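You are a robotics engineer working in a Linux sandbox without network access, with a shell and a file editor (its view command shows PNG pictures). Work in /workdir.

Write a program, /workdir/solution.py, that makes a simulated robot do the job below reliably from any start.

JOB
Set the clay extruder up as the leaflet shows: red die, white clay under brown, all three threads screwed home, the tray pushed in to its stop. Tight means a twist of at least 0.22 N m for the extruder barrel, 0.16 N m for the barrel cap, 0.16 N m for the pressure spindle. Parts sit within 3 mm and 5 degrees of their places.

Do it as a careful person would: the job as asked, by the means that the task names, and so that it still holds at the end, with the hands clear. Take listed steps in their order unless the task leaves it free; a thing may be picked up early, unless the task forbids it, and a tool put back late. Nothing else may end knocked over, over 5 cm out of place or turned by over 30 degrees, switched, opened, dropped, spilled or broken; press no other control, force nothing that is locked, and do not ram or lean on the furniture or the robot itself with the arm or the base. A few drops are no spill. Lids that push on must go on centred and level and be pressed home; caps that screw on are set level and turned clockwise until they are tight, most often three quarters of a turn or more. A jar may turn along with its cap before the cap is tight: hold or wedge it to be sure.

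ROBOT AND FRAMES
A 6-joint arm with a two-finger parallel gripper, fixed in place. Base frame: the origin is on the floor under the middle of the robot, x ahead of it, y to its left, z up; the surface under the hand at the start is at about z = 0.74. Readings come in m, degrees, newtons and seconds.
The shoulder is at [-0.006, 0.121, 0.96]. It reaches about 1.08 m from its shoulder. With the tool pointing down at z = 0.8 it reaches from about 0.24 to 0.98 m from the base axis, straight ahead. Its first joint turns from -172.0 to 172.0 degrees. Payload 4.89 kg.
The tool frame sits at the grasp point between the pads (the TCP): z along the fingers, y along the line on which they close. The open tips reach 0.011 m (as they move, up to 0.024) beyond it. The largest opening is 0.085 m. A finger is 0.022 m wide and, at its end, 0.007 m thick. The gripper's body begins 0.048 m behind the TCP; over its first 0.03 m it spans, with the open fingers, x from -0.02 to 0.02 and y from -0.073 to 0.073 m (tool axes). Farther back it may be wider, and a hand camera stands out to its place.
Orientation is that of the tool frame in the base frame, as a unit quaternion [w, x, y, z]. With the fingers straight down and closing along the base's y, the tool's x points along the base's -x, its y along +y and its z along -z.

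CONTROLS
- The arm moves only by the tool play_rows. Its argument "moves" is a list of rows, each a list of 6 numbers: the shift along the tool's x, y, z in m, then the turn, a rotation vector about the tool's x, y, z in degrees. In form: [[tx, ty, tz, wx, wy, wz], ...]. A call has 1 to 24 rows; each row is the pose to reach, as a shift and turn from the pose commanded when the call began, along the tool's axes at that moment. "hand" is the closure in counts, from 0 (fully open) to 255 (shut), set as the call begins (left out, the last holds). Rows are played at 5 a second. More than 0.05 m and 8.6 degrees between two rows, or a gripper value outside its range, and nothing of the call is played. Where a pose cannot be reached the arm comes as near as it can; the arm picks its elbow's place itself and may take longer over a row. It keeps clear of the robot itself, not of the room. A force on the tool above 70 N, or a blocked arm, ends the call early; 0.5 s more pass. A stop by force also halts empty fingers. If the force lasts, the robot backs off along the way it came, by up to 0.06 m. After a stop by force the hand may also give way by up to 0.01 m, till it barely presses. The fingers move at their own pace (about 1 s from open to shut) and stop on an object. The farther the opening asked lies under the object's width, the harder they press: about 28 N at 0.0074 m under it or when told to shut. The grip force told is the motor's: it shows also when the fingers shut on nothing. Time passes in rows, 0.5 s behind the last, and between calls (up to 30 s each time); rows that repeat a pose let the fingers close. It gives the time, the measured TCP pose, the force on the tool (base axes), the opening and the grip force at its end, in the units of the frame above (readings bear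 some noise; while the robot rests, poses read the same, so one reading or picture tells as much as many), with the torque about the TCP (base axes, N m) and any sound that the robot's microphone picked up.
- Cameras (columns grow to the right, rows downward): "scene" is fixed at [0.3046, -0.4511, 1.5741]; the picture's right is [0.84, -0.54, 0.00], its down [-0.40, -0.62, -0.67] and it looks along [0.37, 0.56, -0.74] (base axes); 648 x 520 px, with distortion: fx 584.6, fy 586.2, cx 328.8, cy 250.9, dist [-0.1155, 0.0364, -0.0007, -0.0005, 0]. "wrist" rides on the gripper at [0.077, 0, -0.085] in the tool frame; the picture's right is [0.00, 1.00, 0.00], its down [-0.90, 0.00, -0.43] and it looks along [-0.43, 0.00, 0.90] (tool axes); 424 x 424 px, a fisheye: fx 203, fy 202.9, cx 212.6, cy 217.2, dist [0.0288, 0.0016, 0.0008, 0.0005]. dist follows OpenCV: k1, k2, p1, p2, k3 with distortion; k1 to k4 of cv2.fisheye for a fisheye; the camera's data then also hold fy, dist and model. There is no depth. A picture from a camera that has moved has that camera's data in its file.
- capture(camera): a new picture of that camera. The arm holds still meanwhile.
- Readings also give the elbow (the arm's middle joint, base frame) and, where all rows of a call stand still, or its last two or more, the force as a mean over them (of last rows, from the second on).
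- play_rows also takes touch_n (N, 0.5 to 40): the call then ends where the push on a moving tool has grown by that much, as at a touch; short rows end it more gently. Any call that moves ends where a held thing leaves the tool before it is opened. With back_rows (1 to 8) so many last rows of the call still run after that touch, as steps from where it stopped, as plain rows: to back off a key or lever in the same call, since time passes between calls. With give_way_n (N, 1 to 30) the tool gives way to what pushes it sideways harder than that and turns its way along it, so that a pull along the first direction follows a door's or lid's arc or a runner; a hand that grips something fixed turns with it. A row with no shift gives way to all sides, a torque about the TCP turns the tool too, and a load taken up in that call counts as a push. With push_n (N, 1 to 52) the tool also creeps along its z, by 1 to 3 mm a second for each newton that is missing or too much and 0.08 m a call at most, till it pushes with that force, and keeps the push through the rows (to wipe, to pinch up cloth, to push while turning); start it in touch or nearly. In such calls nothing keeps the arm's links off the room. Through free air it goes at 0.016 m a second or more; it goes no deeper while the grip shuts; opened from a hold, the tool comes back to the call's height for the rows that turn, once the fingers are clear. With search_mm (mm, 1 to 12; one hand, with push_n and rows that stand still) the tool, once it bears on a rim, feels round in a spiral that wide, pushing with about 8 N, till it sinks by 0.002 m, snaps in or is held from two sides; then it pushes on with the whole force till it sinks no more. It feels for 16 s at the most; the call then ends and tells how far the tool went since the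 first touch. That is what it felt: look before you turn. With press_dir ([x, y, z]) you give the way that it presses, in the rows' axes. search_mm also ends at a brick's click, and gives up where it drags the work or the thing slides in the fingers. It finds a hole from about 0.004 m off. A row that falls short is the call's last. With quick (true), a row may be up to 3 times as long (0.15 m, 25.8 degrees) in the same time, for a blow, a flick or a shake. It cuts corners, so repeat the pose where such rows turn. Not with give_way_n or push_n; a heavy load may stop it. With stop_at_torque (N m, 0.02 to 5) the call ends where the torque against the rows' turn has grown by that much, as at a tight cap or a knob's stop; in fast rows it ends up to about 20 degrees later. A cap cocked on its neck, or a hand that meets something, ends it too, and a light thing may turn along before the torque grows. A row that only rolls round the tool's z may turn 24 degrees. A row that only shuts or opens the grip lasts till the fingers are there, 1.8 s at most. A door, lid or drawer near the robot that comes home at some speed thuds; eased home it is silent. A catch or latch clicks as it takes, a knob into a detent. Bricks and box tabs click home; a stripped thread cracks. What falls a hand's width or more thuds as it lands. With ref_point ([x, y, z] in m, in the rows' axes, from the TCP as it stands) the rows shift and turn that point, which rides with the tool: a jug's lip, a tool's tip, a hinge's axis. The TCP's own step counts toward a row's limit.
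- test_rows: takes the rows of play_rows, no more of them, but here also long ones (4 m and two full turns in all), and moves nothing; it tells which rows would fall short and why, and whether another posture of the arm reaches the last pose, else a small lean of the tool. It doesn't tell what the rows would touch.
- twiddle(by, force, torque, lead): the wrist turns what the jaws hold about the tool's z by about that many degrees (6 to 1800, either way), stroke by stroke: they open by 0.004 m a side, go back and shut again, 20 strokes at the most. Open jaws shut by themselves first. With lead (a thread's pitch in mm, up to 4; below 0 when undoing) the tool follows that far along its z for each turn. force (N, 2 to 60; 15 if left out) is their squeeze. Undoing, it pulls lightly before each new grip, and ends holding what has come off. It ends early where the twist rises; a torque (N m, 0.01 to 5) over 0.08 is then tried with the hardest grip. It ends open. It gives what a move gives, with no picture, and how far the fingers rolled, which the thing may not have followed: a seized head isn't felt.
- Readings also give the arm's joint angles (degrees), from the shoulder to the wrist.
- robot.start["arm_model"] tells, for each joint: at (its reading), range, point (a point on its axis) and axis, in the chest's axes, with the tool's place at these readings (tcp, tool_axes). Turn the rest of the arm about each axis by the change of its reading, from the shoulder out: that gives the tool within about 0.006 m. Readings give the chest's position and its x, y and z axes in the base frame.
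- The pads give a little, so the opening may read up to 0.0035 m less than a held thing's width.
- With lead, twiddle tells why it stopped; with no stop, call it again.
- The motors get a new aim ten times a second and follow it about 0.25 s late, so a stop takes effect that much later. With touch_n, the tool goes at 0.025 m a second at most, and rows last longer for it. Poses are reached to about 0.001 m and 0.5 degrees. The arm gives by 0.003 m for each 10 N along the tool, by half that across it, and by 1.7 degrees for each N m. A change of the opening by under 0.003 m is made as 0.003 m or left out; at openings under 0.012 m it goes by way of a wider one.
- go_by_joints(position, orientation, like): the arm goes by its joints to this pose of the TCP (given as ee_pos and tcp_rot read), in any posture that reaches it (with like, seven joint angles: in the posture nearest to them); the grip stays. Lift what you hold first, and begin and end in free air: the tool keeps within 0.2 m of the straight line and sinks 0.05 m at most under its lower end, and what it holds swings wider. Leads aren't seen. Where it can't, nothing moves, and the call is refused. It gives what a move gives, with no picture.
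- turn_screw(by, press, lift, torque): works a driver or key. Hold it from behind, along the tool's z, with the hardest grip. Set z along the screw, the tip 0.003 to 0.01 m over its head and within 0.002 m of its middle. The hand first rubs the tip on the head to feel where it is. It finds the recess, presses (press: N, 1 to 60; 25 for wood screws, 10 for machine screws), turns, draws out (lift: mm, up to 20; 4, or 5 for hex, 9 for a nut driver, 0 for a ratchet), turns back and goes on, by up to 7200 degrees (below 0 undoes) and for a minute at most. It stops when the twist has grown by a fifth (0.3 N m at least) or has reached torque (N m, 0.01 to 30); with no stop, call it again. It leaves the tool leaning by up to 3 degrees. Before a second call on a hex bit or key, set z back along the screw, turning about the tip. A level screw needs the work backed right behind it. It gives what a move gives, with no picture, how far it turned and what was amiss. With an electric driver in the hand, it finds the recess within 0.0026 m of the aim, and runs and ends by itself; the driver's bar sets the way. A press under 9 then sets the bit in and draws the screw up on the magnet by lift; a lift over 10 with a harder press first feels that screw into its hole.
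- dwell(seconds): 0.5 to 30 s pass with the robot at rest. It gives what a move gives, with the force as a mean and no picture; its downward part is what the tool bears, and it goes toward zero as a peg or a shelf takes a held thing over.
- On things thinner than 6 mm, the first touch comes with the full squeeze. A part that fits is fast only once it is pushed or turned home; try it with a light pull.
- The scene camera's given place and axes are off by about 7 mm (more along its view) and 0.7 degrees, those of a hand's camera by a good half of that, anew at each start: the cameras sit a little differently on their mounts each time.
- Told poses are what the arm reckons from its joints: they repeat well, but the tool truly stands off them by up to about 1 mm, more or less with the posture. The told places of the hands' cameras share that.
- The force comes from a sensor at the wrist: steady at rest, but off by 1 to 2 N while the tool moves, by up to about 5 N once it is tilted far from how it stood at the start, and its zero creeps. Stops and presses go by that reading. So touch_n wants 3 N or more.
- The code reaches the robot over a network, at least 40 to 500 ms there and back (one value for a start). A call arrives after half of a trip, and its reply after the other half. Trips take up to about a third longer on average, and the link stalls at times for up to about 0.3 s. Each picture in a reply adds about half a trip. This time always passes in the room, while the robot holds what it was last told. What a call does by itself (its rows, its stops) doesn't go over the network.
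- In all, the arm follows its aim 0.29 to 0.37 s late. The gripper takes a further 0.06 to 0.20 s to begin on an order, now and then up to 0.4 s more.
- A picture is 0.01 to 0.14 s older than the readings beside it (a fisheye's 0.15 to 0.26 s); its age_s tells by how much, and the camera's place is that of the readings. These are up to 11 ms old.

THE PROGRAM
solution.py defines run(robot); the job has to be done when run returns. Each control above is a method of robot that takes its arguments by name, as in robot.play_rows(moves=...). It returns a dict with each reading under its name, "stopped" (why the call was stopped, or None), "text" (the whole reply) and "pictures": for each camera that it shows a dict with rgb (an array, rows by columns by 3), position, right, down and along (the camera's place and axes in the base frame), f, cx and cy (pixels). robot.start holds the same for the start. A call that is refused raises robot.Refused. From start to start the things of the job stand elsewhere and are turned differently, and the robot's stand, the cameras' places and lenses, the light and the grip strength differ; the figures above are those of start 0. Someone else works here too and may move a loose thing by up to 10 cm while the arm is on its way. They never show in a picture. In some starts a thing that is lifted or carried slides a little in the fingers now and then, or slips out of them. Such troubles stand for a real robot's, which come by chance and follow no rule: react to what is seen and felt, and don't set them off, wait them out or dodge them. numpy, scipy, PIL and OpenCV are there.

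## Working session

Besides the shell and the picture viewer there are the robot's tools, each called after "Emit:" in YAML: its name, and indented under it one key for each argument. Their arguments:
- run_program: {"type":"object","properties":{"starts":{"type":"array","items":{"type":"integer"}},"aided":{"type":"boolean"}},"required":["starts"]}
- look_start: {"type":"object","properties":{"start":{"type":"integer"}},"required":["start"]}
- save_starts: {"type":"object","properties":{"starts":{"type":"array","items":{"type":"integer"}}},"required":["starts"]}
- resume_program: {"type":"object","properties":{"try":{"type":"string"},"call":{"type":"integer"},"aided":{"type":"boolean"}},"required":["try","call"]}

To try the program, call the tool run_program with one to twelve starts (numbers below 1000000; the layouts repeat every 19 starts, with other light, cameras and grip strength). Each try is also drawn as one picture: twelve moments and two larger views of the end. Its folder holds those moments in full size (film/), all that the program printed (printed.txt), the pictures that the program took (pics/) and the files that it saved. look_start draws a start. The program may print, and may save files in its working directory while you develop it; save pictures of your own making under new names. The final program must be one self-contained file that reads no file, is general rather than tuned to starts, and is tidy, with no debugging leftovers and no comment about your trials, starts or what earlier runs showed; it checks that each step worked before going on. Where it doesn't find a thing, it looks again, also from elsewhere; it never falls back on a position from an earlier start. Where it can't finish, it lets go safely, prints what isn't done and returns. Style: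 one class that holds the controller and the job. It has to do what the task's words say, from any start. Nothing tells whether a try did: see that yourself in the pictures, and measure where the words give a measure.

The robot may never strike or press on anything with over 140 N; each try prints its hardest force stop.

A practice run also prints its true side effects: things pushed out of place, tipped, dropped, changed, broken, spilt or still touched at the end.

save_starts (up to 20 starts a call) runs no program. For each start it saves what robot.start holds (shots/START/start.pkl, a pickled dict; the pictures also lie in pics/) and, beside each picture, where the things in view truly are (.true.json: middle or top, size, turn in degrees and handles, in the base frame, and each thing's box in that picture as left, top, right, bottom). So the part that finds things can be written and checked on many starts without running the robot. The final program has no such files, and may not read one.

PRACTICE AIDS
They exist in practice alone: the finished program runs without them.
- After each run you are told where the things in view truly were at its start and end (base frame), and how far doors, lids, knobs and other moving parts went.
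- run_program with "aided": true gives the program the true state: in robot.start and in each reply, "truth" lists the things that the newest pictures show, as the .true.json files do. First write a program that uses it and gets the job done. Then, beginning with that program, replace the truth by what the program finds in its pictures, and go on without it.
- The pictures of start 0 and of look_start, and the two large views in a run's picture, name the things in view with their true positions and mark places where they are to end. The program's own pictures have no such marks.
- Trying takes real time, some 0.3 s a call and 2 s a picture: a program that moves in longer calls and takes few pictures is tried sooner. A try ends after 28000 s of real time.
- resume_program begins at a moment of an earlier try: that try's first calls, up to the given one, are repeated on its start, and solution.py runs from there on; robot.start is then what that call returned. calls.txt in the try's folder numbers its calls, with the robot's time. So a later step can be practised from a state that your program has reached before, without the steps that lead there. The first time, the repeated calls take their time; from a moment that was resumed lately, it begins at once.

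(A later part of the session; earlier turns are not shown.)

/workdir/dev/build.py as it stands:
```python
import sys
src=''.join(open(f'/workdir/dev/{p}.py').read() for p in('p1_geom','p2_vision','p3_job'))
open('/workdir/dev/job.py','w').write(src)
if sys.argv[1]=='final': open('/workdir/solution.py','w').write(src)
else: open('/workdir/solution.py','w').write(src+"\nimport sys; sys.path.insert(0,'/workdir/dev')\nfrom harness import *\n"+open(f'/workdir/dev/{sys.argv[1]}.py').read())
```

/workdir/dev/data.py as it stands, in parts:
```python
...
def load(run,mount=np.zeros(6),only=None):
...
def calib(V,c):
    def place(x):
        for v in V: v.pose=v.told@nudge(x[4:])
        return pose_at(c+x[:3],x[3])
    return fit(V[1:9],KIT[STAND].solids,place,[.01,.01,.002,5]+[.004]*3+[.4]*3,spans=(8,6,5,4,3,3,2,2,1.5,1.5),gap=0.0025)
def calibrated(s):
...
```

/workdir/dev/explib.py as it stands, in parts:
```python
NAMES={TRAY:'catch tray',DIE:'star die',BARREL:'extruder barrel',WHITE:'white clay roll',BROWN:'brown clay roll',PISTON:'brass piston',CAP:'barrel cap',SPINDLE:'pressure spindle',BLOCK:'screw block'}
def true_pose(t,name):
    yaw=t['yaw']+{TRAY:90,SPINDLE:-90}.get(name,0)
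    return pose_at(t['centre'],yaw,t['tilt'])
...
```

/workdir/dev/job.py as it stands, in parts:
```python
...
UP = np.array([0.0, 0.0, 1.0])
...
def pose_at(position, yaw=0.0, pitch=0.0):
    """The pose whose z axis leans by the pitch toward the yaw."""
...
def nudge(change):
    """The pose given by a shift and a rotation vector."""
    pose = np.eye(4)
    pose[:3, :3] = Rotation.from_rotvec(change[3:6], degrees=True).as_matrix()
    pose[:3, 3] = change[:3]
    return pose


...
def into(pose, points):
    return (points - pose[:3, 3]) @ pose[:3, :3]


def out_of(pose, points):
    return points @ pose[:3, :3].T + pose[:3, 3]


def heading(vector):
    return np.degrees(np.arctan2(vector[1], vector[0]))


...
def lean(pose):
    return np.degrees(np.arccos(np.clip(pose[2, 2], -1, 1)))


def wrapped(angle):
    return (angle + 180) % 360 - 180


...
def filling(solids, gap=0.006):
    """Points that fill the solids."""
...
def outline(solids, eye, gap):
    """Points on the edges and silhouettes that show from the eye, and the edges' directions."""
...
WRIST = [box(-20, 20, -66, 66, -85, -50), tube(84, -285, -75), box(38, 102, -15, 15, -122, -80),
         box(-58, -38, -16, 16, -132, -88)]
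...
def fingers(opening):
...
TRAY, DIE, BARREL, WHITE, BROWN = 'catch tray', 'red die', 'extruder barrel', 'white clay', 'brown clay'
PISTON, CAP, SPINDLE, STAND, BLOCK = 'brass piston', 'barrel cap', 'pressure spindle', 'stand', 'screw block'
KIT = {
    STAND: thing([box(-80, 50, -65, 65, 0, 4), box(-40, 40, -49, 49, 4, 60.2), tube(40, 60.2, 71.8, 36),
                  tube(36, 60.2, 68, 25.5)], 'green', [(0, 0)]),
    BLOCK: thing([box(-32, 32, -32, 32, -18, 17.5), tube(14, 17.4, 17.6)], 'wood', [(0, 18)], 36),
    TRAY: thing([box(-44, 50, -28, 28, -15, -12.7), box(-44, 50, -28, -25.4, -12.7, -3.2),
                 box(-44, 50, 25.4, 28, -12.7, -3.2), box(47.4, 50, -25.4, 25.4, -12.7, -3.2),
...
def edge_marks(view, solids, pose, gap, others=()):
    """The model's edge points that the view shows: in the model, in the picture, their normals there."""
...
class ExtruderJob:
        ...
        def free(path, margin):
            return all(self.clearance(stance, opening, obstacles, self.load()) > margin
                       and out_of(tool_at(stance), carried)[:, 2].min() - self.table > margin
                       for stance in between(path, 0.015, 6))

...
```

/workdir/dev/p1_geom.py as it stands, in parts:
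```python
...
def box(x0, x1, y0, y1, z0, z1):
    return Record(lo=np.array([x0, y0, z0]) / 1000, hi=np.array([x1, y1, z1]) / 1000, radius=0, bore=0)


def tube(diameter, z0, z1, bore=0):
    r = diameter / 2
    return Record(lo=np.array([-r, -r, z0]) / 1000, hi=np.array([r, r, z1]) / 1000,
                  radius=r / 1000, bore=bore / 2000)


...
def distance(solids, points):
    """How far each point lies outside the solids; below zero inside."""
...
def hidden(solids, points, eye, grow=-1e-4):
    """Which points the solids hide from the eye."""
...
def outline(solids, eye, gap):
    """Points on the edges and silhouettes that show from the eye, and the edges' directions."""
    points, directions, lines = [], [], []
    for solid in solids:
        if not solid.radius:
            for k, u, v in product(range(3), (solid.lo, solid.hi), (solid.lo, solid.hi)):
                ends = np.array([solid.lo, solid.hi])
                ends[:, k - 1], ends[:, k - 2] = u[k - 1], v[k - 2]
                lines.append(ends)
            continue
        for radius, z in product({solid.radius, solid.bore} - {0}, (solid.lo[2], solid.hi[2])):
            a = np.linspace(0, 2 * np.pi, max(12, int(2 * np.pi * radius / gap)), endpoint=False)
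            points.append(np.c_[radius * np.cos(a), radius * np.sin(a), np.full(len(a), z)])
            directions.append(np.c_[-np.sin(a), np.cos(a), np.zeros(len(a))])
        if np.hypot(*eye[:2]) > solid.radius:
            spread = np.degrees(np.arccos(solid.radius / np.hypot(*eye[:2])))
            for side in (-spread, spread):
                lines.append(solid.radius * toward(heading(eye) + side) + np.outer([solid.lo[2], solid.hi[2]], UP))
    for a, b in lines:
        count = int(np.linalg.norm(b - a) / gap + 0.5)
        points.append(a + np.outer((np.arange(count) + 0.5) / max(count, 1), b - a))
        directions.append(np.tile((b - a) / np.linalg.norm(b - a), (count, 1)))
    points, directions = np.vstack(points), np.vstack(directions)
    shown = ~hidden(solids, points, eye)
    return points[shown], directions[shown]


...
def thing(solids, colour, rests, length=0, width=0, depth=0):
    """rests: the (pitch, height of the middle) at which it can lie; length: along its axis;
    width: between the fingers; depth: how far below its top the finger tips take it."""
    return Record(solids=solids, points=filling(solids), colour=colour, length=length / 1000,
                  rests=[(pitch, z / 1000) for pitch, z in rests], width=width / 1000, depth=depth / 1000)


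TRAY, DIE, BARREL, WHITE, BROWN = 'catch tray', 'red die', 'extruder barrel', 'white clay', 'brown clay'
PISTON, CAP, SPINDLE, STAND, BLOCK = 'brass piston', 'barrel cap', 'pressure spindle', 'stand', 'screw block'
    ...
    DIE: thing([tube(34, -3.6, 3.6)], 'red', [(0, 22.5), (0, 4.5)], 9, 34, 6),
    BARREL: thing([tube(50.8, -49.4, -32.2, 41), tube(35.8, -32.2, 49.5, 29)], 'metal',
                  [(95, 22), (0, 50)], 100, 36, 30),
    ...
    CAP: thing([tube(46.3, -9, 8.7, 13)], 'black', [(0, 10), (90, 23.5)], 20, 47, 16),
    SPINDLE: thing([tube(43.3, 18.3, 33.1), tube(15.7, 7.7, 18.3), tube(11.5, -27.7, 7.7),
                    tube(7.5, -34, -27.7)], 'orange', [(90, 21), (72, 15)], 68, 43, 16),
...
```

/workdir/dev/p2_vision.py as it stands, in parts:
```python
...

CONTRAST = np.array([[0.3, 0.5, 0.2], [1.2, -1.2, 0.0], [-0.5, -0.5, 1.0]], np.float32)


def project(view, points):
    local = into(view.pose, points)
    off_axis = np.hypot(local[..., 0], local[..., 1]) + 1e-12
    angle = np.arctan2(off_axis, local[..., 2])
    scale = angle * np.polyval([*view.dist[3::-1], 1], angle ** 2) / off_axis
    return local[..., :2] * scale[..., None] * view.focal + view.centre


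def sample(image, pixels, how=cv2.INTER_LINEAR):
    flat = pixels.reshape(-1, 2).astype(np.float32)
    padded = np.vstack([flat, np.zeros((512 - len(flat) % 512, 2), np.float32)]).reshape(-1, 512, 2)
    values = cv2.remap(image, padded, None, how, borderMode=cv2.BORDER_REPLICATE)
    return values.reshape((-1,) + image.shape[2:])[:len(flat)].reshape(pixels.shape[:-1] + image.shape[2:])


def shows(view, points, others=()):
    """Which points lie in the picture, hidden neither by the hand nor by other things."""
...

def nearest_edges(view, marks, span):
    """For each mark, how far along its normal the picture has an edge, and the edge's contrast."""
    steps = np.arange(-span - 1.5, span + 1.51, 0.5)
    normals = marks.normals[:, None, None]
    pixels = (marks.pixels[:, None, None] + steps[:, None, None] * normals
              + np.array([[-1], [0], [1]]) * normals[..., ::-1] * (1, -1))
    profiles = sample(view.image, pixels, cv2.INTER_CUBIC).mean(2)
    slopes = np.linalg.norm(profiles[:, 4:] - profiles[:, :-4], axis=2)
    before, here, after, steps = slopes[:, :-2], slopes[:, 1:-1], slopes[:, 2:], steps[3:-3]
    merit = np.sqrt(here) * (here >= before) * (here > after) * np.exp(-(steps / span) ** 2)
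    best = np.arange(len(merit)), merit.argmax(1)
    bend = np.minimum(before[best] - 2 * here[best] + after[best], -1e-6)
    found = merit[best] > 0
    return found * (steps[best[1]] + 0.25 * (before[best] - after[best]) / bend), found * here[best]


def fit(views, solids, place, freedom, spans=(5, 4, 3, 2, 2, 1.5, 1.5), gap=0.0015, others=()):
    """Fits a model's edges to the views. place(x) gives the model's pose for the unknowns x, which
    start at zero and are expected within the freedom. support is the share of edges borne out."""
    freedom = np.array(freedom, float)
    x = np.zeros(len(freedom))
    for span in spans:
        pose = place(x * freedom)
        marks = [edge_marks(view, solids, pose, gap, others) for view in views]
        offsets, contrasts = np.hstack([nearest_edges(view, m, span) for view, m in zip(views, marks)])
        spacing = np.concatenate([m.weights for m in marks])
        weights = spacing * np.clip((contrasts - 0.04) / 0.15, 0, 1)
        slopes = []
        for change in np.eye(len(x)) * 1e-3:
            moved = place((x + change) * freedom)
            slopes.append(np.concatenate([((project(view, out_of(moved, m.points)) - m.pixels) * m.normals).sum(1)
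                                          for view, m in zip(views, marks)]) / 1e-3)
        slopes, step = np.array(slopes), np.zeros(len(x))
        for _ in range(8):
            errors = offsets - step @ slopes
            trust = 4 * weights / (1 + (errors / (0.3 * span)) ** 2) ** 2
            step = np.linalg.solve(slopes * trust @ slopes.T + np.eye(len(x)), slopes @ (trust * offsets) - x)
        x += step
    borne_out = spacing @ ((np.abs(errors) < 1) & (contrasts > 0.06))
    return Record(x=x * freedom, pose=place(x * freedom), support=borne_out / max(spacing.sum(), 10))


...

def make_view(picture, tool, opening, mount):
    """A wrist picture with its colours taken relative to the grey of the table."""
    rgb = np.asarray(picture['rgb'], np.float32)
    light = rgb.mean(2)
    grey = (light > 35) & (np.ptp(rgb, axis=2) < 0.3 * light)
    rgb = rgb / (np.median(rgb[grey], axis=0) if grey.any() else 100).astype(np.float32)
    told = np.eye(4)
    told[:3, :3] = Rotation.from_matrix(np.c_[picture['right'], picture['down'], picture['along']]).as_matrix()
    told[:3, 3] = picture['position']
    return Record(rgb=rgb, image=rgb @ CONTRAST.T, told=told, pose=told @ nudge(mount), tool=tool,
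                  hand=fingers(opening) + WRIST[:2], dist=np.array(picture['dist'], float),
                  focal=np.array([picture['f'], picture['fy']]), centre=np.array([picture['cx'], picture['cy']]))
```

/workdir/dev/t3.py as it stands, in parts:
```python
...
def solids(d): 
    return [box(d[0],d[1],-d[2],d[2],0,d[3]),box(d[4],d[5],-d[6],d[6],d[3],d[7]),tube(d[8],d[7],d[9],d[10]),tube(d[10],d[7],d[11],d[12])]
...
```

View /workdir/tmp/a.png

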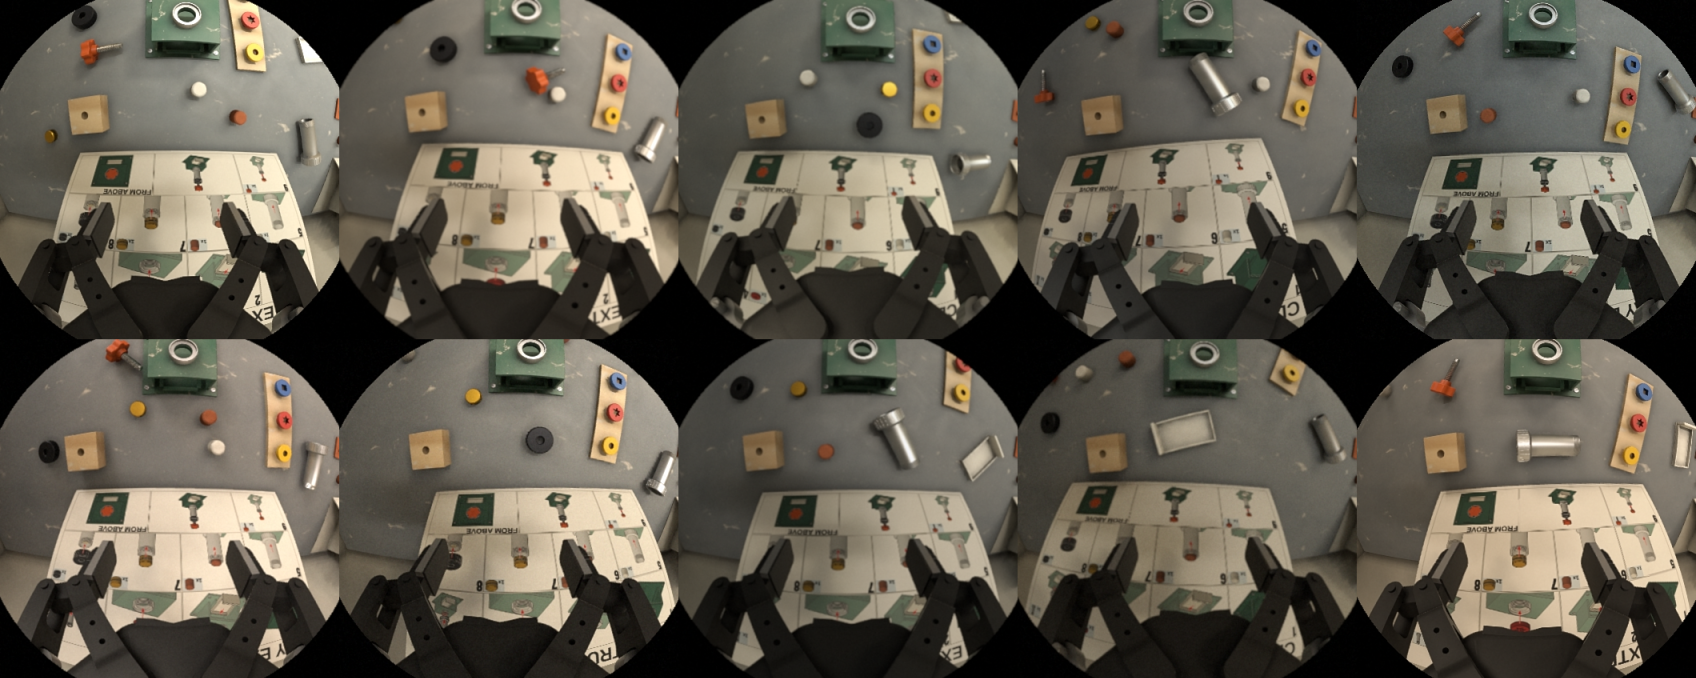

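```bash
cd /workdir; python3 - <<'E'
p='dev/p2_vision.py'; s=open(p).read()
a=s.index("def make_view(")
s=s[:a]+'''def make_view(picture, tool, opening, mount):
    """A wrist picture with its colours taken relative to the grey of the table."""
    rgb = np.asarray(picture['rgb'], np.float32)
    pixels = rgb[:len(rgb) * 2 // 3].reshape(-1, 3)
    grey = pixels[(pixels.mean(1) > 35) & (np.ptp(pixels, axis=1) < 0.3 * pixels.mean(1))]
    rgb = rgb / np.float32(np.percentile(grey, 45, axis=0) if len(grey) else 100)
    told = pose_at(picture['position'])
    told[:3, :3] = Rotation.from_matrix(np.c_[picture['right'], picture['down'], picture['along']]).as_matrix()
    return Record(image=rgb @ CONTRAST.T, tint=np.log(cv2.blur(rgb, (2, 2)) * 0.95 + 0.05) @ TINT.T,
                  told=told, pose=told @ nudge(mount), tool=tool, hand=fingers(opening) + WRIST[:2],
                  dist=np.array(picture['dist'], float), focal=np.array([picture['f'], picture['fy']]),
                  centre=np.array([picture['cx'], picture['cy']]))


def likeness(tints, colour):
    middle, spread = COLOURS[colour]
    return np.exp(-0.5 * (((tints - middle) / spread) ** 2).sum(-1) ** 2)


def colour_match(views, name, pose, others=()):
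    """How well the colour agrees where the views show the thing's main body."""
    body = KIT[name].solids[:1]
    points = out_of(pose, filling(body, 0.004) * 0.8 + 0.1 * (body[0].lo + body[0].hi))
    tints = np.vstack([sample(view.tint, project(view, points[shows(view, points, others)])) for view in views])
    return likeness(tints, KIT[name].colour).sum() / max(len(tints), 1)


def examine(views, name, guess, others=()):
    """Fits a resting thing's pose to the nearest views that show it; score says how well it agrees."""
    views = sorted((view for view in views if shows(view, guess[None, :3, 3], others)[0]),
                   key=lambda view: np.linalg.norm(view.pose[:3, 3] - guess[:3, 3]))[:4]
    if not views:
        return Record(pose=guess, score=0.0)
    lying = abs(guess[2, 2]) < 0.9
    freedom = [0.005, 0.005, 0.003, 3 * lying, 5 * (lying or not KIT[name].solids[0].radius)]
    yaw = heading(guess[:3, 1]) - 90
    found = fit(views, KIT[name].solids, lambda x: pose_at(guess[:3, 3] + x[:3], yaw + x[4], lean(guess) + x[3]),
                freedom, gap=0.002, others=others)
    return Record(pose=found.pose, score=found.support * np.sqrt(colour_match(views, name, found.pose, others)))


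def overhead(views, grid, colour):
    """Maps over a level grid, mostly from the steepest views: the colour's likeness, and the
    strength and direction of edges (as the cosine and sine of twice their angle)."""
    maps, total = 0, 1e-9
    for view in views:
        pixels, ray = project(view, grid), view.pose[:3, 3] - grid
        shown = shows(view, grid[::4, ::4].reshape(-1, 3)).reshape(grid[::4, ::4].shape[:2])
        shown = cv2.resize(cv2.erode(np.float32(shown), np.ones((3, 3))), grid.shape[1::-1])
        weight = (shown * (ray[..., 2] / np.linalg.norm(ray, axis=2)) ** 12)[..., None]
        dx, dy = np.gradient(cv2.GaussianBlur(sample(view.image, pixels), (0, 0), 0.6), axis=(0, 1))
        edges = np.dstack([(dy * dy - dx * dx).sum(2), (-2 * dx * dy).sum(2)])
        edges /= (dx * dx + dy * dy).sum(2)[..., None] + 0.04 ** 2
        maps = maps + weight * np.dstack([likeness(sample(view.tint, pixels), colour), edges])
        total = total + weight
    return cv2.GaussianBlur(np.float32(maps / total), (0, 0), 0.8)


def proposals(views, name, area, pitch, height, count):
    """The likeliest poses of a thing that rests at this pitch, its middle at this height."""
    kit, cell = KIT[name], 0.0025
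    level = height + (kit.solids[0].hi[2] * 0.6 if pitch == 0 else 0)
    grid = np.dstack(np.meshgrid(np.arange(*area[0], cell), np.arange(*area[1], cell), level, indexing='ij'))
    maps = overhead(views, grid, kit.colour)

    def under(layer, points, weights):
        cells = np.round(points[:, :2] / cell).astype(int)
        kernel = np.zeros(2 * np.abs(cells).max(0) + 1, np.float32)
        np.add.at(kernel, tuple((cells + np.abs(cells).max(0)).T), weights)
        return cv2.filter2D(maps[..., layer], -1, kernel, borderType=cv2.BORDER_CONSTANT)

    yaws = [0] if kit.solids[0].radius and pitch % 180 == 0 else range(0, 360, 8)
    points, directions = outline(kit.solids, into(pose_at([0, 0, 0], 0, pitch), 5 * UP), cell / 2)
    body, scores = filling(kit.solids[:1], cell), []
    for yaw in yaws:
        pose = pose_at([0, 0, 0], yaw, pitch)
        x, y, _ = out_of(pose, directions).T
        edges = under(1, out_of(pose, points), x * x - y * y) + under(2, out_of(pose, points), 2 * x * y)
        scores.append(np.maximum(edges, 0) * under(0, out_of(pose, body), 1 / len(body)) / (x * x + y * y).sum())
    scores, poses = np.array(scores), []
    for _ in range(count):
        turn, i, j = np.unravel_index(scores.argmax(), scores.shape)
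        if scores[turn, i, j] > 0.02:
            poses.append(pose_at([*grid[i, j, :2], height], yaws[turn], pitch))
        alike = np.abs(wrapped(np.array(yaws) - yaws[turn])) < 25
        scores[alike, max(i - 4, 0):i + 5, max(j - 4, 0):j + 5] = 0
    return poses


def search(views, name, area, table, others=()):
    """The best fitting pose of a thing that rests anywhere in the area, with its score."""
    guesses = [guess for pitch, height in KIT[name].rests
               for guess in proposals(views, name, area, pitch, table + height, 4)]
    return max((examine(views, name, guess, others) for guess in guesses),
               key=lambda found: found.score, default=Record(pose=None, score=0.0))
'''
s=s.replace('''CONTRAST = np.array([[0.3, 0.5, 0.2], [1.2, -1.2, 0.0], [-0.5, -0.5, 1.0]], np.float32)
''','''CONTRAST = np.array([[0.3, 0.5, 0.2], [1.2, -1.2, 0.0], [-0.5, -0.5, 1.0]], np.float32)

# A tint is the logarithm of the brightness, of red over green and of green over blue.
TINT = np.array([[1 / 3, 1 / 3, 1 / 3], [1, -1, 0], [0, 1, -1]], np.float32)
COLOURS = {
    'table': ((-0.1, 0.0, 0.0), (0.5, 0.1, 0.13)),
    'metal': ((0.2, 0.01, -0.02), (0.95, 0.14, 0.17)),
    'white': ((0.6, 0.03, 0.04), (0.5, 0.12, 0.15)),
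    'black': ((-1.4, 0.0, -0.02), (1.1, 0.25, 0.28)),
    'green': ((-0.55, -0.22, 0.16), (0.8, 0.15, 0.18)),
    'wood': ((0.2, 0.16, 0.22), (0.7, 0.11, 0.14)),
    'red': ((-0.35, 0.85, 0.1), (0.9, 0.38, 0.22)),
    'brown': ((-0.4, 0.54, 0.36), (0.75, 0.2, 0.19)),
    'orange': ((-0.5, 0.8, 0.72), (0.9, 0.28, 0.38)),
    'brass': ((-0.3, 0.26, 0.98), (1.3, 0.22, 0.6)),
}
''')
s=s.replace("    freedom = np.array(freedom, float)\n","    freedom = np.array(freedom, float)\n")
open(p,'w').write(s)
E
python3 dev/build.py e4
cat > dev/t9.py <<'E'
from data import *
for s in map(int,sys.argv[1:]):
    V,T,o=calibrated(s); c=o.pose[:3,3].copy(); 
    if o.support<.6: c=np.array([round((c[0]-.015)/.05)*.05+.015,round((c[1]-.025)/.05)*.05+.025,.74]); o=calib(V,c); pickle.dump(o,open(f'tmp/cal{s}.pkl','wb')); print('recal',o.support)
    area=[(c[0]-.3,c[0]+.3),(c[1]-.46,c[1]+.44)]; t=time.time(); line=f'{s} '
    for n in NAMES:
        f=search(V[9:],n,area,c[2],[(o.pose,KIT[STAND].solids)])
        if NAMES[n] not in T or f.pose is None: line+=f'| {n.split()[-1]} {f.score:.2f} ? '; continue
        P=true_pose(T[NAMES[n]],n); e=(f.pose[:3,3]-P[:3,3])*1000; ang=np.degrees(np.arccos(min(1,f.pose[:3,2]@P[:3,2]))) if n!=TRAY else wrapped(heading(f.pose[:3,0])-heading(P[:3,0]))
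        line+=f'| {n.split()[-1]} {f.score:.2f} {np.linalg.norm(e):.1f}mm {ang:.0f} '
    print(line,f'{time.time()-t:.0f}s',flush=True)
E
export OMP_NUM_THREADS=1 OPENBLAS_NUM_THREADS=1; (python3 dev/t9.py 19 20 21 22 23 > tmp/o1.txt 2>&1 & python3 dev/t9.py 24 25 26 27 28 > tmp/o2.txt 2>&1; wait); cat tmp/o1.txt tmp/o2.txt
```

```text
19 | tray 0.74 3.6mm -1 | die 0.76 1.4mm 0 | barrel 0.63 223.4mm 87 | clay 0.71 0.8mm 0 | clay 0.88 1.3mm 0 | piston 0.78 1.6mm 0 | cap 0.81 1.5mm 0 | spindle 0.62 2.0mm 1 | block 0.92 0.9mm 0  8s
recal 0.7790598551120055
20 | tray 0.72 2.6mm -0 | die 0.81 1.5mm 0 | barrel 0.52 332.5mm 85 | clay 0.52 1.3mm 0 | clay 0.87 0.7mm 0 | piston 0.64 1.9mm 0 | cap 0.70 2.0mm 0 | spindle 0.57 0.9mm 137 | block 0.92 1.0mm 0  8s
21 | tray 0.75 2.1mm -0 | die 0.76 2.3mm 0 | barrel 0.64 1.9mm 1 | clay 0.75 1.8mm 0 | clay 0.82 2.6mm 0 | piston 0.70 0.5mm 0 | cap 0.76 1.7mm 0 | spindle 0.48 3.9mm 7 | block 0.83 2.3mm 0  9s
22 | tray 0.80 2.1mm 1 | die 0.65 0.5mm 0 | barrel 0.60 309.3mm 124 | clay 0.53 0.9mm 0 | clay 0.59 559.3mm 91 | piston 0.64 1.0mm 0 | cap 0.65 1.1mm 0 | spindle 0.55 2.2mm 2 | block 0.63 1.3mm 0  9s
23 | tray 0.84 0.4mm 0 | die 0.89 0.9mm 0 | barrel 0.59 361.1mm 48 | clay 0.73 0.8mm 0 | clay 0.86 1.1mm 0 | piston 0.71 1.1mm 0 | cap 0.83 1.2mm 0 | spindle 0.46 3.9mm 10 | block 0.93 0.6mm 0  9s
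24 | tray 0.80 6.2mm 0 | die 0.59 1.4mm 0 | barrel 0.58 370.2mm 139 | clay 0.58 1.2mm 0 | clay 0.64 1.3mm 0 | piston 0.68 1.4mm 0 | cap 0.73 1.6mm 0 | spindle 0.66 0.4mm 2 | block 0.75 1.2mm 0  9s
recal 0.8476146023539229
25 | tray 0.82 1.4mm 1 | die 0.69 3.4mm 0 | barrel 0.59 240.2mm 156 | clay 0.62 2.2mm 0 | clay 0.64 1.6mm 0 | piston 0.70 2.8mm 0 | cap 0.69 3.9mm 0 | spindle 0.40 9.7mm 19 | block 0.84 1.9mm 0  9s
26 | tray 0.73 1.8mm -0 | die 0.75 1.2mm 0 | barrel 0.55 392.3mm 32 | clay 0.83 3.2mm 0 | clay 0.62 1.6mm 0 | piston 0.58 1.5mm 0 | cap 0.62 1.1mm 0 | spindle 0.58 2.3mm 26 | block 0.74 1.3mm 0  9s
27 | tray 0.84 1.3mm 0 | die 0.82 1.5mm 0 | barrel 0.54 5.7mm 6 | clay 0.72 2.0mm 0 | clay 0.83 1.7mm 0 | piston 0.58 1.1mm 0 | cap 0.73 2.3mm 0 | spindle 0.53 7.2mm 10 | block 0.89 1.5mm 0  10s
28 | tray 0.79 4.3mm 1 | die 0.67 3.3mm 0 | barrel 0.60 318.4mm 98 | clay 0.67 2.3mm 0 | clay 0.56 442.5mm 89 | piston 0.71 0.5mm 0 | cap 0.70 2.7mm 0 | spindle 0.52 1.8mm 4 | block 0.65 2.2mm 0  10s
```

```bash
cd /workdir; cat >> dev/data.py <<'E'
def crop(v,name,pose,half=45,k=3,label='',draw=True):
    c=np.round(project(v,pose[:3,3])).astype(int)
    im=cv2.copyMakeBorder(v.raw,200,200,200,200,cv2.BORDER_CONSTANT); c=np.clip(c,-100,520)
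    im=cv2.resize(im[c[1]-half+200:c[1]+half+200,c[0]-half+200:c[0]+half+200],None,fx=k,fy=k,interpolation=cv2.INTER_CUBIC)
    if draw:
        for p in edge_marks(v,KIT[name].solids,pose,0.002).pixels:
            q=np.round((p-c+half+.5)*k-.5).astype(int)
            if (q>=0).all() and (q<im.shape[0]).all(): im[q[1],q[0]]=(0,255,255)
    cv2.putText(im,label,(2,12),0,.4,(255,255,0),1); return im
def sheet(ims,cols=6,path='/workdir/tmp/a.png'):
    ims=list(ims)
    while len(ims)%cols: ims.append(np.zeros_like(ims[0]))
    cv2.imwrite(path,np.vstack([np.hstack(ims[i:i+cols]) for i in range(0,len(ims),cols)])[...,::-1])
def nearest(V,p): return min((v for v in V if shows(v,p[None,:3,3])[0]),key=lambda v:np.linalg.norm(v.pose[:3,3]-p[:3,3]),default=V[0])
E
cat > dev/t10.py <<'E'
from data import *
ims=[]
for s,n in [(19,BARREL),(20,BARREL),(22,BARREL),(26,BARREL),(22,BROWN),(20,SPINDLE),(25,SPINDLE),(26,SPINDLE),(27,SPINDLE)]:
    V,T,o=calibrated(s); c=o.pose[:3,3].copy(); area=[(c[0]-.3,c[0]+.3),(c[1]-.46,c[1]+.44)]; O=[(o.pose,KIT[STAND].solids)]
    f=search(V[9:],n,area,c[2],O); P=true_pose(T[NAMES[n]],n); g=examine(V[9:],n,P,O)
    ims+=[crop(nearest(V[9:],f.pose),n,f.pose,label=f'{s} found {f.score:.2f} p{lean(f.pose):.0f}'),crop(nearest(V[9:],g.pose),n,g.pose,label=f'true {g.score:.2f} p{lean(g.pose):.0f}/{lean(P):.0f}')]
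sheet(ims)
E
cd dev; python3 t10.py
```

```text
(no output)
```

View /workdir/tmp/a.png

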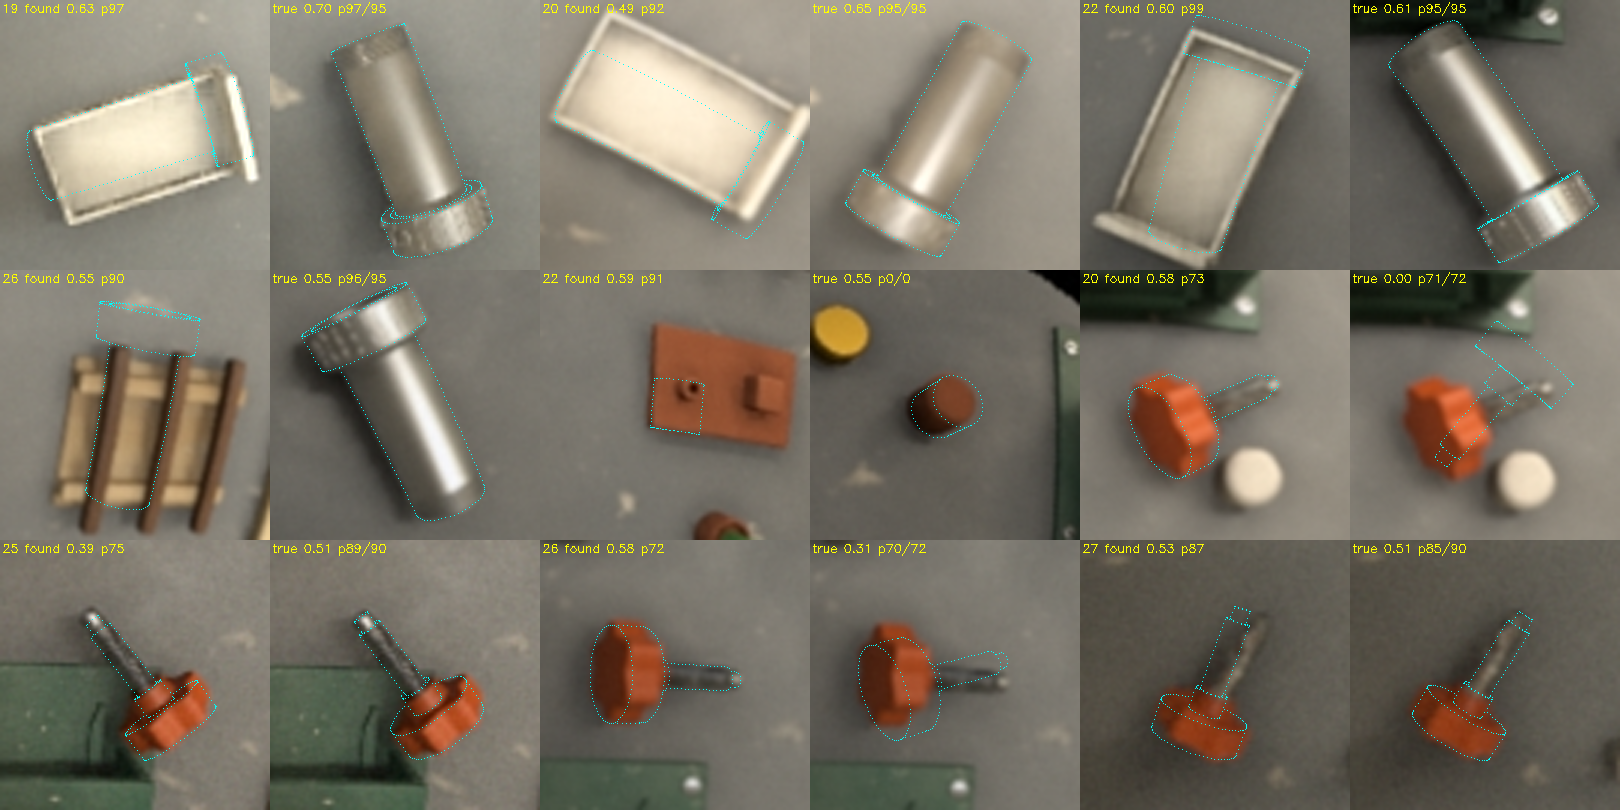

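```bash
cd /workdir; cat > dev/t11.py <<'E'
from data import *
import json
st0=pickle.load(open('/workdir/runs/007_start0/state_cal.pkl','rb'))
ims=[]
for f in sorted(glob.glob('/workdir/runs/015_start0/pics/*_wrist.json')):
    p=json.load(open(f)); pos=np.array(p['position'])
    if abs(pos[1]+0.144)<0.003 and 0.70<pos[0]<0.77 and p['along'][2]<-.85 and pos[2]<0.96:
        p['rgb']=cv2.imread(f.replace('json','png'))[...,::-1]; v=make_view(p,np.eye(4),.08,st0['mount']); print(f,pos)
        g=np.dstack(np.meshgrid(np.arange(-.03,.03,.0001)+.811,np.arange(-.03,.03,.0001)-.1437,[0.782+0.0335],indexing='ij'))
        im=sample(np.ascontiguousarray(p['rgb']),project(v,g),cv2.INTER_CUBIC).copy()
        for r in (180,200,220): cv2.circle(im,(300,300),r,(0,255,255),1)
        ims.append(im)
sheet(ims[:2],2)
E
cd dev; python3 t11.py
```

```text
/workdir/runs/015_start0/pics/307_wrist.json [ 0.76  -0.143  0.924]
/workdir/runs/015_start0/pics/310_wrist.json [ 0.735 -0.144  0.956]
/workdir/runs/015_start0/pics/314_wrist.json [ 0.735 -0.144  0.956]
```

View /workdir/tmp/a.png

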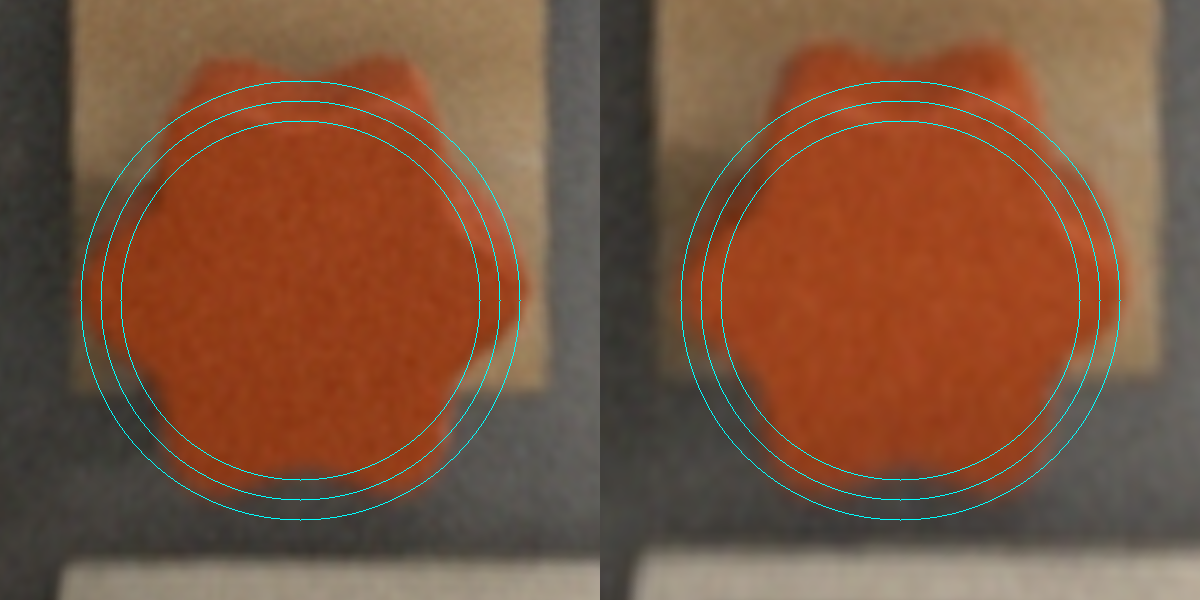

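```bash
cd /workdir; python3 - <<'E'
p='dev/p1_geom.py'; s=open(p).read()
s=s.replace('''    return Record(lo=np.array([x0, y0, z0]) / 1000, hi=np.array([x1, y1, z1]) / 1000, radius=0, bore=0)''',
'''    return Record(lo=np.array([x0, y0, z0]) / 1000, hi=np.array([x1, y1, z1]) / 1000, radius=0, bore=0, lobes=0)''')
s=s.replace('''def tube(diameter, z0, z1, bore=0):
    r = diameter / 2
    return Record(lo=np.array([-r, -r, z0]) / 1000, hi=np.array([r, r, z1]) / 1000,
                  radius=r / 1000, bore=bore / 2000)''','''def tube(diameter, z0, z1, bore=0, lobes=0):
    """lobes: how far six lobes stand out from the mean radius."""
    r = diameter / 2
    return Record(lo=np.array([-r, -r, z0]) / 1000, hi=np.array([r, r, z1]) / 1000,
                  radius=r / 1000, bore=bore / 2000, lobes=lobes / 1000)''')
a=s.index("        for radius, z in product({solid.radius"); b=s.index("    for a, b in lines:")
s=s[:a]+'''        for radius in {solid.radius, solid.bore} - {0}:
            a = np.linspace(0, 2 * np.pi, max(24, int(2 * np.pi * radius / gap)), endpoint=False)
            ring = np.c_[np.cos(a), np.sin(a), 0 * a] * (radius - solid.lobes * np.cos(6 * a))[:, None]
            along = np.roll(ring, -1, 0) - np.roll(ring, 1, 0)
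            ends = np.outer([solid.lo[2], solid.hi[2]], UP)
            points += [ring + end for end in ends]
            directions += [along / np.linalg.norm(along, axis=1)[:, None]] * 2
            if radius == solid.radius < np.hypot(*eye[:2]):
                bearings = wrapped(heading((eye - ring).T) - heading(eye))
                lines += [ring[bearings.argmin()] + ends, ring[bearings.argmax()] + ends]
'''+s[b:]
s=s.replace("BARREL: thing([tube(50.8, -49.4, -32.2, 41), tube(35.8, -32.2, 49.5, 29)]","BARREL: thing([tube(35.8, -32.2, 49.5, 29), tube(50.8, -49.4, -32.2, 41)]")
s=s.replace("tube(43.3, 18.3, 33.1)","tube(40.6, 18.3, 33.1, lobes=2.4)")
open(p,'w').write(s)
p='dev/p2_vision.py'; s=open(p).read()
a=s.index("def nearest_edges("); b=s.index("def fit(views")
s=s[:a]+'''def nearest_edges(view, marks, span):
    """For each mark, how far along its normal the picture has an edge that runs its way, and the contrast."""
    steps = np.arange(-span - 1.5, span + 1.51, 0.5)
    normals = marks.normals[:, None, None]
    pixels = (marks.pixels[:, None, None] + steps[:, None, None] * normals
              + np.array([[-1], [0], [1]]) * normals[..., ::-1] * (1, -1))
    strips = sample(view.image, pixels, cv2.INTER_CUBIC)
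    slopes = np.linalg.norm((strips[:, 4:] - strips[:, :-4]).mean(2), axis=2)
    askew = np.linalg.norm(strips[:, 3:-3, 2] - strips[:, 3:-3, 0], axis=2)
    before, here, after, steps = slopes[:, :-2], slopes[:, 1:-1], slopes[:, 2:], steps[3:-3]
    merit = np.sqrt(here) * (here >= before) * (here > after) * (askew < 0.7 * here) * np.exp(-(steps / span) ** 2)
    best = np.arange(len(merit)), merit.argmax(1)
    bend = np.minimum(before[best] - 2 * here[best] + after[best], -1e-6)
    found = merit[best] > 0
    return found * (steps[best[1]] + 0.25 * (before[best] - after[best]) / bend), found * here[best]


'''+s[b:]
a=s.index("def colour_match("); b=s.index("def overhead(")
s=s[:a]+'''def colour_match(views, name, pose, others=()):
    """How well the thing's colour shows on its main body, and not round about it."""
    kit, middle = KIT[name], (KIT[name].solids[0].lo + KIT[name].solids[0].hi) / 2
    body = filling(kit.solids[:1], 0.004) - middle
    inside, around = [], []
    for view in views:
        eye, near = into(pose, view.pose[:3, 3]), middle + 1.6 * body
        beside = near[~hidden(kit.solids, 2 * near - eye, eye, 0.002)]
        for tints, points in ((inside, out_of(pose, middle + 0.8 * body)), (around, out_of(pose, beside))):
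            tints += list(likeness(sample(view.tint, project(view, points[shows(view, points, others)])), kit.colour))
    return np.mean(inside or 0) * (1 - np.mean(around or 0) * (kit.colour != 'metal'))


def examine(views, name, guess, others=()):
    """Fits a resting thing's pose to the nearest views that show it; score says how well it agrees."""
    views = sorted((view for view in views if shows(view, guess[None, :3, 3], others)[0]),
                   key=lambda view: np.linalg.norm(view.pose[:3, 3] - guess[:3, 3]))[:4]
    if len(views) < 2:
        return Record(pose=guess, score=0.0)
    lying, yaw = abs(guess[2, 2]) < 0.9, heading(guess[:3, 1]) - 90
    found = fit(views, KIT[name].solids, lambda x: pose_at(guess[:3, 3] + x[:3], yaw + x[4], lean(guess) + x[3]),
                [0.005, 0.005, 0.003, 3 * lying, 5 * (lying or not KIT[name].round)], gap=0.002, others=others)
    return Record(pose=found.pose, score=found.support * colour_match(views, name, found.pose, others))


'''+s[b:]
s=s.replace("yaws = [0] if kit.solids[0].radius and pitch % 180 == 0","yaws = [0] if kit.round and pitch % 180 == 0")
s=s.replace("        scores.append(np.maximum(edges, 0) * under(0, out_of(pose, body), 1 / len(body)) / (x * x + y * y).sum())\n",
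"        scores.append(free * np.maximum(edges, 0) * under(0, out_of(pose, body), 1 / len(body)) / (x * x + y * y).sum())\n")
s=s.replace("def proposals(views, name, area, pitch, height, count):","def proposals(views, name, area, pitch, height, others, count=4):")
s=s.replace("    maps = overhead(views, grid, kit.colour)\n","""    maps, free = overhead(views, grid, kit.colour), np.ones(grid.shape[:2])
    for pose, solids in others:
        free *= distance(solids, into(pose, grid.reshape(-1, 3))).reshape(free.shape) > 0.012
""")
s=s.replace("proposals(views, name, area, pitch, table + height, 4)","proposals(views, name, area, pitch, table + height, others)")
open(p,'w').write(s)
p='dev/p1_geom.py'; s=open(p).read()
s=s.replace("""    return Record(solids=solids, points=filling(solids), colour=colour, length=length / 1000,
""","""    return Record(solids=solids, points=filling(solids), colour=colour, length=length / 1000,
                  round=bool(solids[0].radius and not solids[0].lobes),
""")
open(p,'w').write(s)
E
python3 dev/build.py e4
cat > dev/t9.py <<'E'
from data import *
for s in map(int,sys.argv[1:]):
    V,T,o=calibrated(s); c=o.pose[:3,3].copy(); 
    area=[(c[0]-.3,c[0]+.3),(c[1]-.46,c[1]+.44)]; t=time.time(); line=f'{s} '; O=[(o.pose,KIT[STAND].solids)]
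    for n in [BLOCK,TRAY,DIE,WHITE,BROWN,PISTON,CAP,SPINDLE,BARREL]:
        F=sorted((examine(V[9:],n,g,O) for p,h in KIT[n].rests for g in proposals(V[9:],n,area,p,c[2]+h,O)),key=lambda f:-f.score); f=F[0]
        second=max([g.score for g in F if np.linalg.norm(g.pose[:3,3]-f.pose[:3,3])>.04],default=0); O.append((f.pose,KIT[n].solids))
        P=true_pose(T[NAMES[n]],n); e=(f.pose[:3,3]-P[:3,3])*1000; ang=np.degrees(np.arccos(min(1,f.pose[:3,2]@P[:3,2]))) if n!=TRAY else wrapped(heading(f.pose[:3,0])-heading(P[:3,0]))
        line+=f'|{n.split()[-1][:4]} {f.score:.2f}/{second:.2f} {np.linalg.norm(e):.1f} {ang:.0f}'
    print(line,f'{time.time()-t:.0f}s',flush=True)
E
export OMP_NUM_THREADS=1 OPENBLAS_NUM_THREADS=1; (python3 dev/t9.py 19 20 21 22 23 > tmp/o1.txt 2>&1 & python3 dev/t9.py 24 25 26 27 28 > tmp/o2.txt 2>&1; wait); cat tmp/o1.txt tmp/o2.txt
```

```text
19 |bloc 0.83/0.00 0.9 0|tray 0.35/0.00 3.6 -1|die 0.66/0.04 1.4 0|clay 0.40/0.08 0.8 0|clay 0.80/0.26 1.3 0|pist 0.68/0.20 1.5 0|cap 0.48/0.13 1.5 0|spin 0.50/0.28 1.7 1|barr 0.50/0.10 223.1 87 12s
20 |bloc 0.84/0.00 1.0 0|tray 0.37/0.00 2.6 -0|die 0.76/0.00 1.5 0|clay 0.27/0.06 1.3 0|clay 0.83/0.26 0.7 0|pist 0.59/0.22 1.9 0|cap 0.44/0.11 1.9 0|spin 0.44/0.07 1.4 136|barr 0.45/0.15 326.5 88 11s
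21 |bloc 0.76/0.00 2.3 0|tray 0.42/0.18 2.1 -0|die 0.70/0.00 2.3 0|clay 0.50/0.10 1.8 0|clay 0.77/0.27 2.6 0|pist 0.63/0.26 1.0 0|cap 0.45/0.11 1.7 0|spin 0.41/0.27 1.3 0|barr 0.60/0.50 1.9 1 12s
22 |bloc 0.55/0.00 1.3 0|tray 0.42/0.00 2.1 1|die 0.59/0.00 0.5 0|clay 0.29/0.09 0.5 0|clay 0.49/0.27 2.1 0|pist 0.59/0.17 1.0 0|cap 0.41/0.13 1.1 0|spin 0.42/0.31 2.3 2|barr 0.46/0.20 308.3 124 11s
23 |bloc 0.85/0.00 0.6 0|tray 0.48/0.00 0.4 0|die 0.81/0.00 0.9 0|clay 0.43/0.14 0.8 0|clay 0.79/0.28 1.1 0|pist 0.59/0.31 1.1 0|cap 0.47/0.16 1.2 0|spin 0.32/0.25 4.1 5|barr 0.60/0.45 2.0 3 11s
24 |bloc 0.67/0.00 1.2 0|tray 0.48/0.00 6.2 0|die 0.53/0.00 1.5 0|clay 0.39/0.14 1.2 0|clay 0.59/0.26 1.4 0|pist 0.64/0.18 1.4 0|cap 0.35/0.13 0.9 0|spin 0.54/0.25 1.3 2|barr 0.50/0.34 372.2 43 11s
25 |bloc 0.75/0.00 2.0 0|tray 0.33/0.00 1.4 1|die 0.61/0.00 3.3 0|clay 0.41/0.10 2.2 0|clay 0.52/0.24 1.7 0|pist 0.59/0.20 2.8 0|cap 0.42/0.14 2.2 0|spin 0.30/0.23 6.2 2|barr 0.50/0.36 281.8 129 11s
26 |bloc 0.66/0.00 1.3 0|tray 0.35/0.00 1.8 -0|die 0.71/0.00 1.2 0|clay 0.06/0.04 297.1 0|clay 0.55/0.26 1.5 0|pist 0.50/0.21 1.5 0|cap 0.42/0.10 1.1 0|spin 0.53/0.16 1.9 27|barr 0.46/0.34 203.1 74 12s
27 |bloc 0.80/0.00 1.6 0|tray 0.55/0.22 1.3 0|die 0.76/0.00 1.5 0|clay 0.51/0.11 1.9 0|clay 0.74/0.28 1.7 0|pist 0.52/0.22 1.1 0|cap 0.40/0.14 2.2 0|spin 0.40/0.36 2.4 4|barr 0.40/0.40 299.3 116 12s
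28 |bloc 0.56/0.00 2.2 0|tray 0.53/0.00 4.2 1|die 0.61/0.00 3.3 0|clay 0.52/0.11 2.1 0|clay 0.47/0.23 1.0 0|pist 0.65/0.26 0.6 0|cap 0.36/0.07 1.7 0|spin 0.43/0.22 1.8 2|barr 0.53/0.35 1.9 2 11s
```

```bash
cd /workdir; python3 - <<'E'
p='dev/p2_vision.py'; s=open(p).read()
s=s.replace("""    for pose, solids in others:
        shown &= ~hidden(solids, into(pose, points), into(pose, eye))""","""    for name, pose in others:
        shown &= ~hidden(KIT[name].solids, into(pose, points), into(pose, eye))""")
s=s.replace("""    for pose, solids in others:
        free *= distance(solids, into(pose, grid.reshape(-1, 3))).reshape(free.shape) > 0.012
""","""    for other, pose in others:
        if other != STAND:
            covered = np.int32((out_of(pose, KIT[other].points) - grid[0, 0])[:, 1::-1] / cell)
            cv2.fillConvexPoly(free, cv2.convexHull(covered), 0)
""")
s=s.replace("'white': ((0.6, 0.03, 0.04), (0.5, 0.12, 0.15))","'white': ((0.7, 0.03, 0.04), (0.47, 0.12, 0.15))")
s=s.replace("'black': ((-1.4, 0.0, -0.02), (1.1, 0.25, 0.28))","'black': ((-1.6, 0.0, -0.02), (1.05, 0.25, 0.28))")
s=s.replace("found.support * colour_match(views, name, found.pose, others))","found.support * colour_match(views, name, found.pose, others) ** 0.7)")
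open(p,'w').write(s)
E
python3 dev/build.py e4
sed -i 's/O=\[(o.pose,KIT\[STAND\].solids)\]/O=[(STAND,o.pose)]/; s/O.append((f.pose,KIT\[n\].solids))/O.append((n,f.pose))/; s/V\[9:\]/W/g; s/V,T,o=calibrated(s); /V,T,o=calibrated(s); W=V[:1]+V[8:]; /' dev/t9.py
export OMP_NUM_THREADS=1 OPENBLAS_NUM_THREADS=1; (python3 dev/t9.py 19 20 21 22 23 > tmp/o1.txt 2>&1 & python3 dev/t9.py 24 25 26 27 28 > tmp/o2.txt 2>&1; wait); cat tmp/o1.txt tmp/o2.txt
```

```text
19 |bloc 0.85/0.00 1.2 0|tray 0.46/0.00 3.6 -1|die 0.77/0.08 1.5 0|clay 0.59/0.14 1.0 0|clay 0.84/0.35 1.3 0|pist 0.77/0.21 2.0 0|cap 0.65/0.16 1.2 0|spin 0.53/0.31 1.0 0|barr 0.36/0.29 138.6 65 11s
20 |bloc 0.86/0.00 1.1 0|tray 0.48/0.00 2.7 -0|die 0.82/0.00 1.6 0|clay 0.46/0.27 1.4 0|clay 0.86/0.29 0.7 0|pist 0.63/0.23 2.2 0|cap 0.56/0.00 1.5 0|spin 0.49/0.23 1.0 137|barr 0.59/0.34 1.5 1 11s
21 |bloc 0.76/0.00 1.5 0|tray 0.55/0.23 2.2 -0|die 0.75/0.08 2.0 0|clay 0.57/0.13 1.6 0|clay 0.81/0.29 2.6 0|pist 0.68/0.20 1.2 0|cap 0.65/0.00 1.7 0|spin 0.40/0.26 1.5 0|barr 0.59/0.13 1.9 1 11s
22 |bloc 0.62/0.00 1.2 0|tray 0.55/0.00 7.3 1|die 0.69/0.00 1.6 0|clay 0.50/0.09 0.4 0|clay 0.56/0.28 0.6 0|pist 0.64/0.22 0.2 0|cap 0.52/0.17 1.2 0|spin 0.43/0.30 2.4 2|barr 0.56/0.16 1.4 1 11s
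23 |bloc 0.87/0.00 0.7 0|tray 0.60/0.00 5.9 0|die 0.88/0.00 1.0 0|clay 0.64/0.22 0.7 0|clay 0.87/0.32 1.1 0|pist 0.67/0.35 1.1 0|cap 0.68/0.14 1.0 0|spin 0.39/0.28 4.4 6|barr 0.60/0.34 1.7 2 11s
24 |bloc 0.70/0.00 1.3 0|tray 0.66/0.00 6.2 0|die 0.59/0.00 1.4 0|clay 0.49/0.13 1.3 0|clay 0.68/0.29 1.6 0|pist 0.68/0.23 1.1 0|cap 0.59/0.16 1.6 0|spin 0.48/0.32 0.6 1|barr 0.42/0.34 4.9 5 11s
25 |bloc 0.78/0.00 2.1 0|tray 0.48/0.00 1.4 1|die 0.68/0.08 2.9 0|clay 0.47/0.13 2.3 0|clay 0.58/0.29 1.3 0|pist 0.62/0.28 2.9 0|cap 0.67/0.15 2.1 0|spin 0.42/0.26 4.5 1|barr 0.48/0.39 4.9 1 11s
26 |bloc 0.69/0.00 0.6 0|tray 0.52/0.00 2.7 -0|die 0.75/0.00 1.5 0|clay 0.64/0.14 3.0 0|clay 0.69/0.26 2.2 0|pist 0.55/0.28 2.2 0|cap 0.51/0.06 1.1 0|spin 0.53/0.27 1.5 28|barr 0.33/0.16 155.1 123 11s
27 |bloc 0.82/0.00 1.6 0|tray 0.66/0.28 1.5 -0|die 0.82/0.00 1.2 0|clay 0.58/0.19 2.0 0|clay 0.79/0.33 1.7 0|pist 0.68/0.25 1.1 0|cap 0.62/0.13 2.3 0|spin 0.43/0.38 2.1 4|barr 0.42/0.21 6.0 6 11s
28 |bloc 0.58/0.00 2.2 0|tray 0.59/0.00 4.2 1|die 0.67/0.00 3.2 0|clay 0.51/0.16 1.8 0|clay 0.61/0.27 1.3 0|pist 0.72/0.25 0.6 0|cap 0.58/0.00 2.7 0|spin 0.45/0.25 1.2 3|barr 0.65/0.22 3.4 1 11s
```

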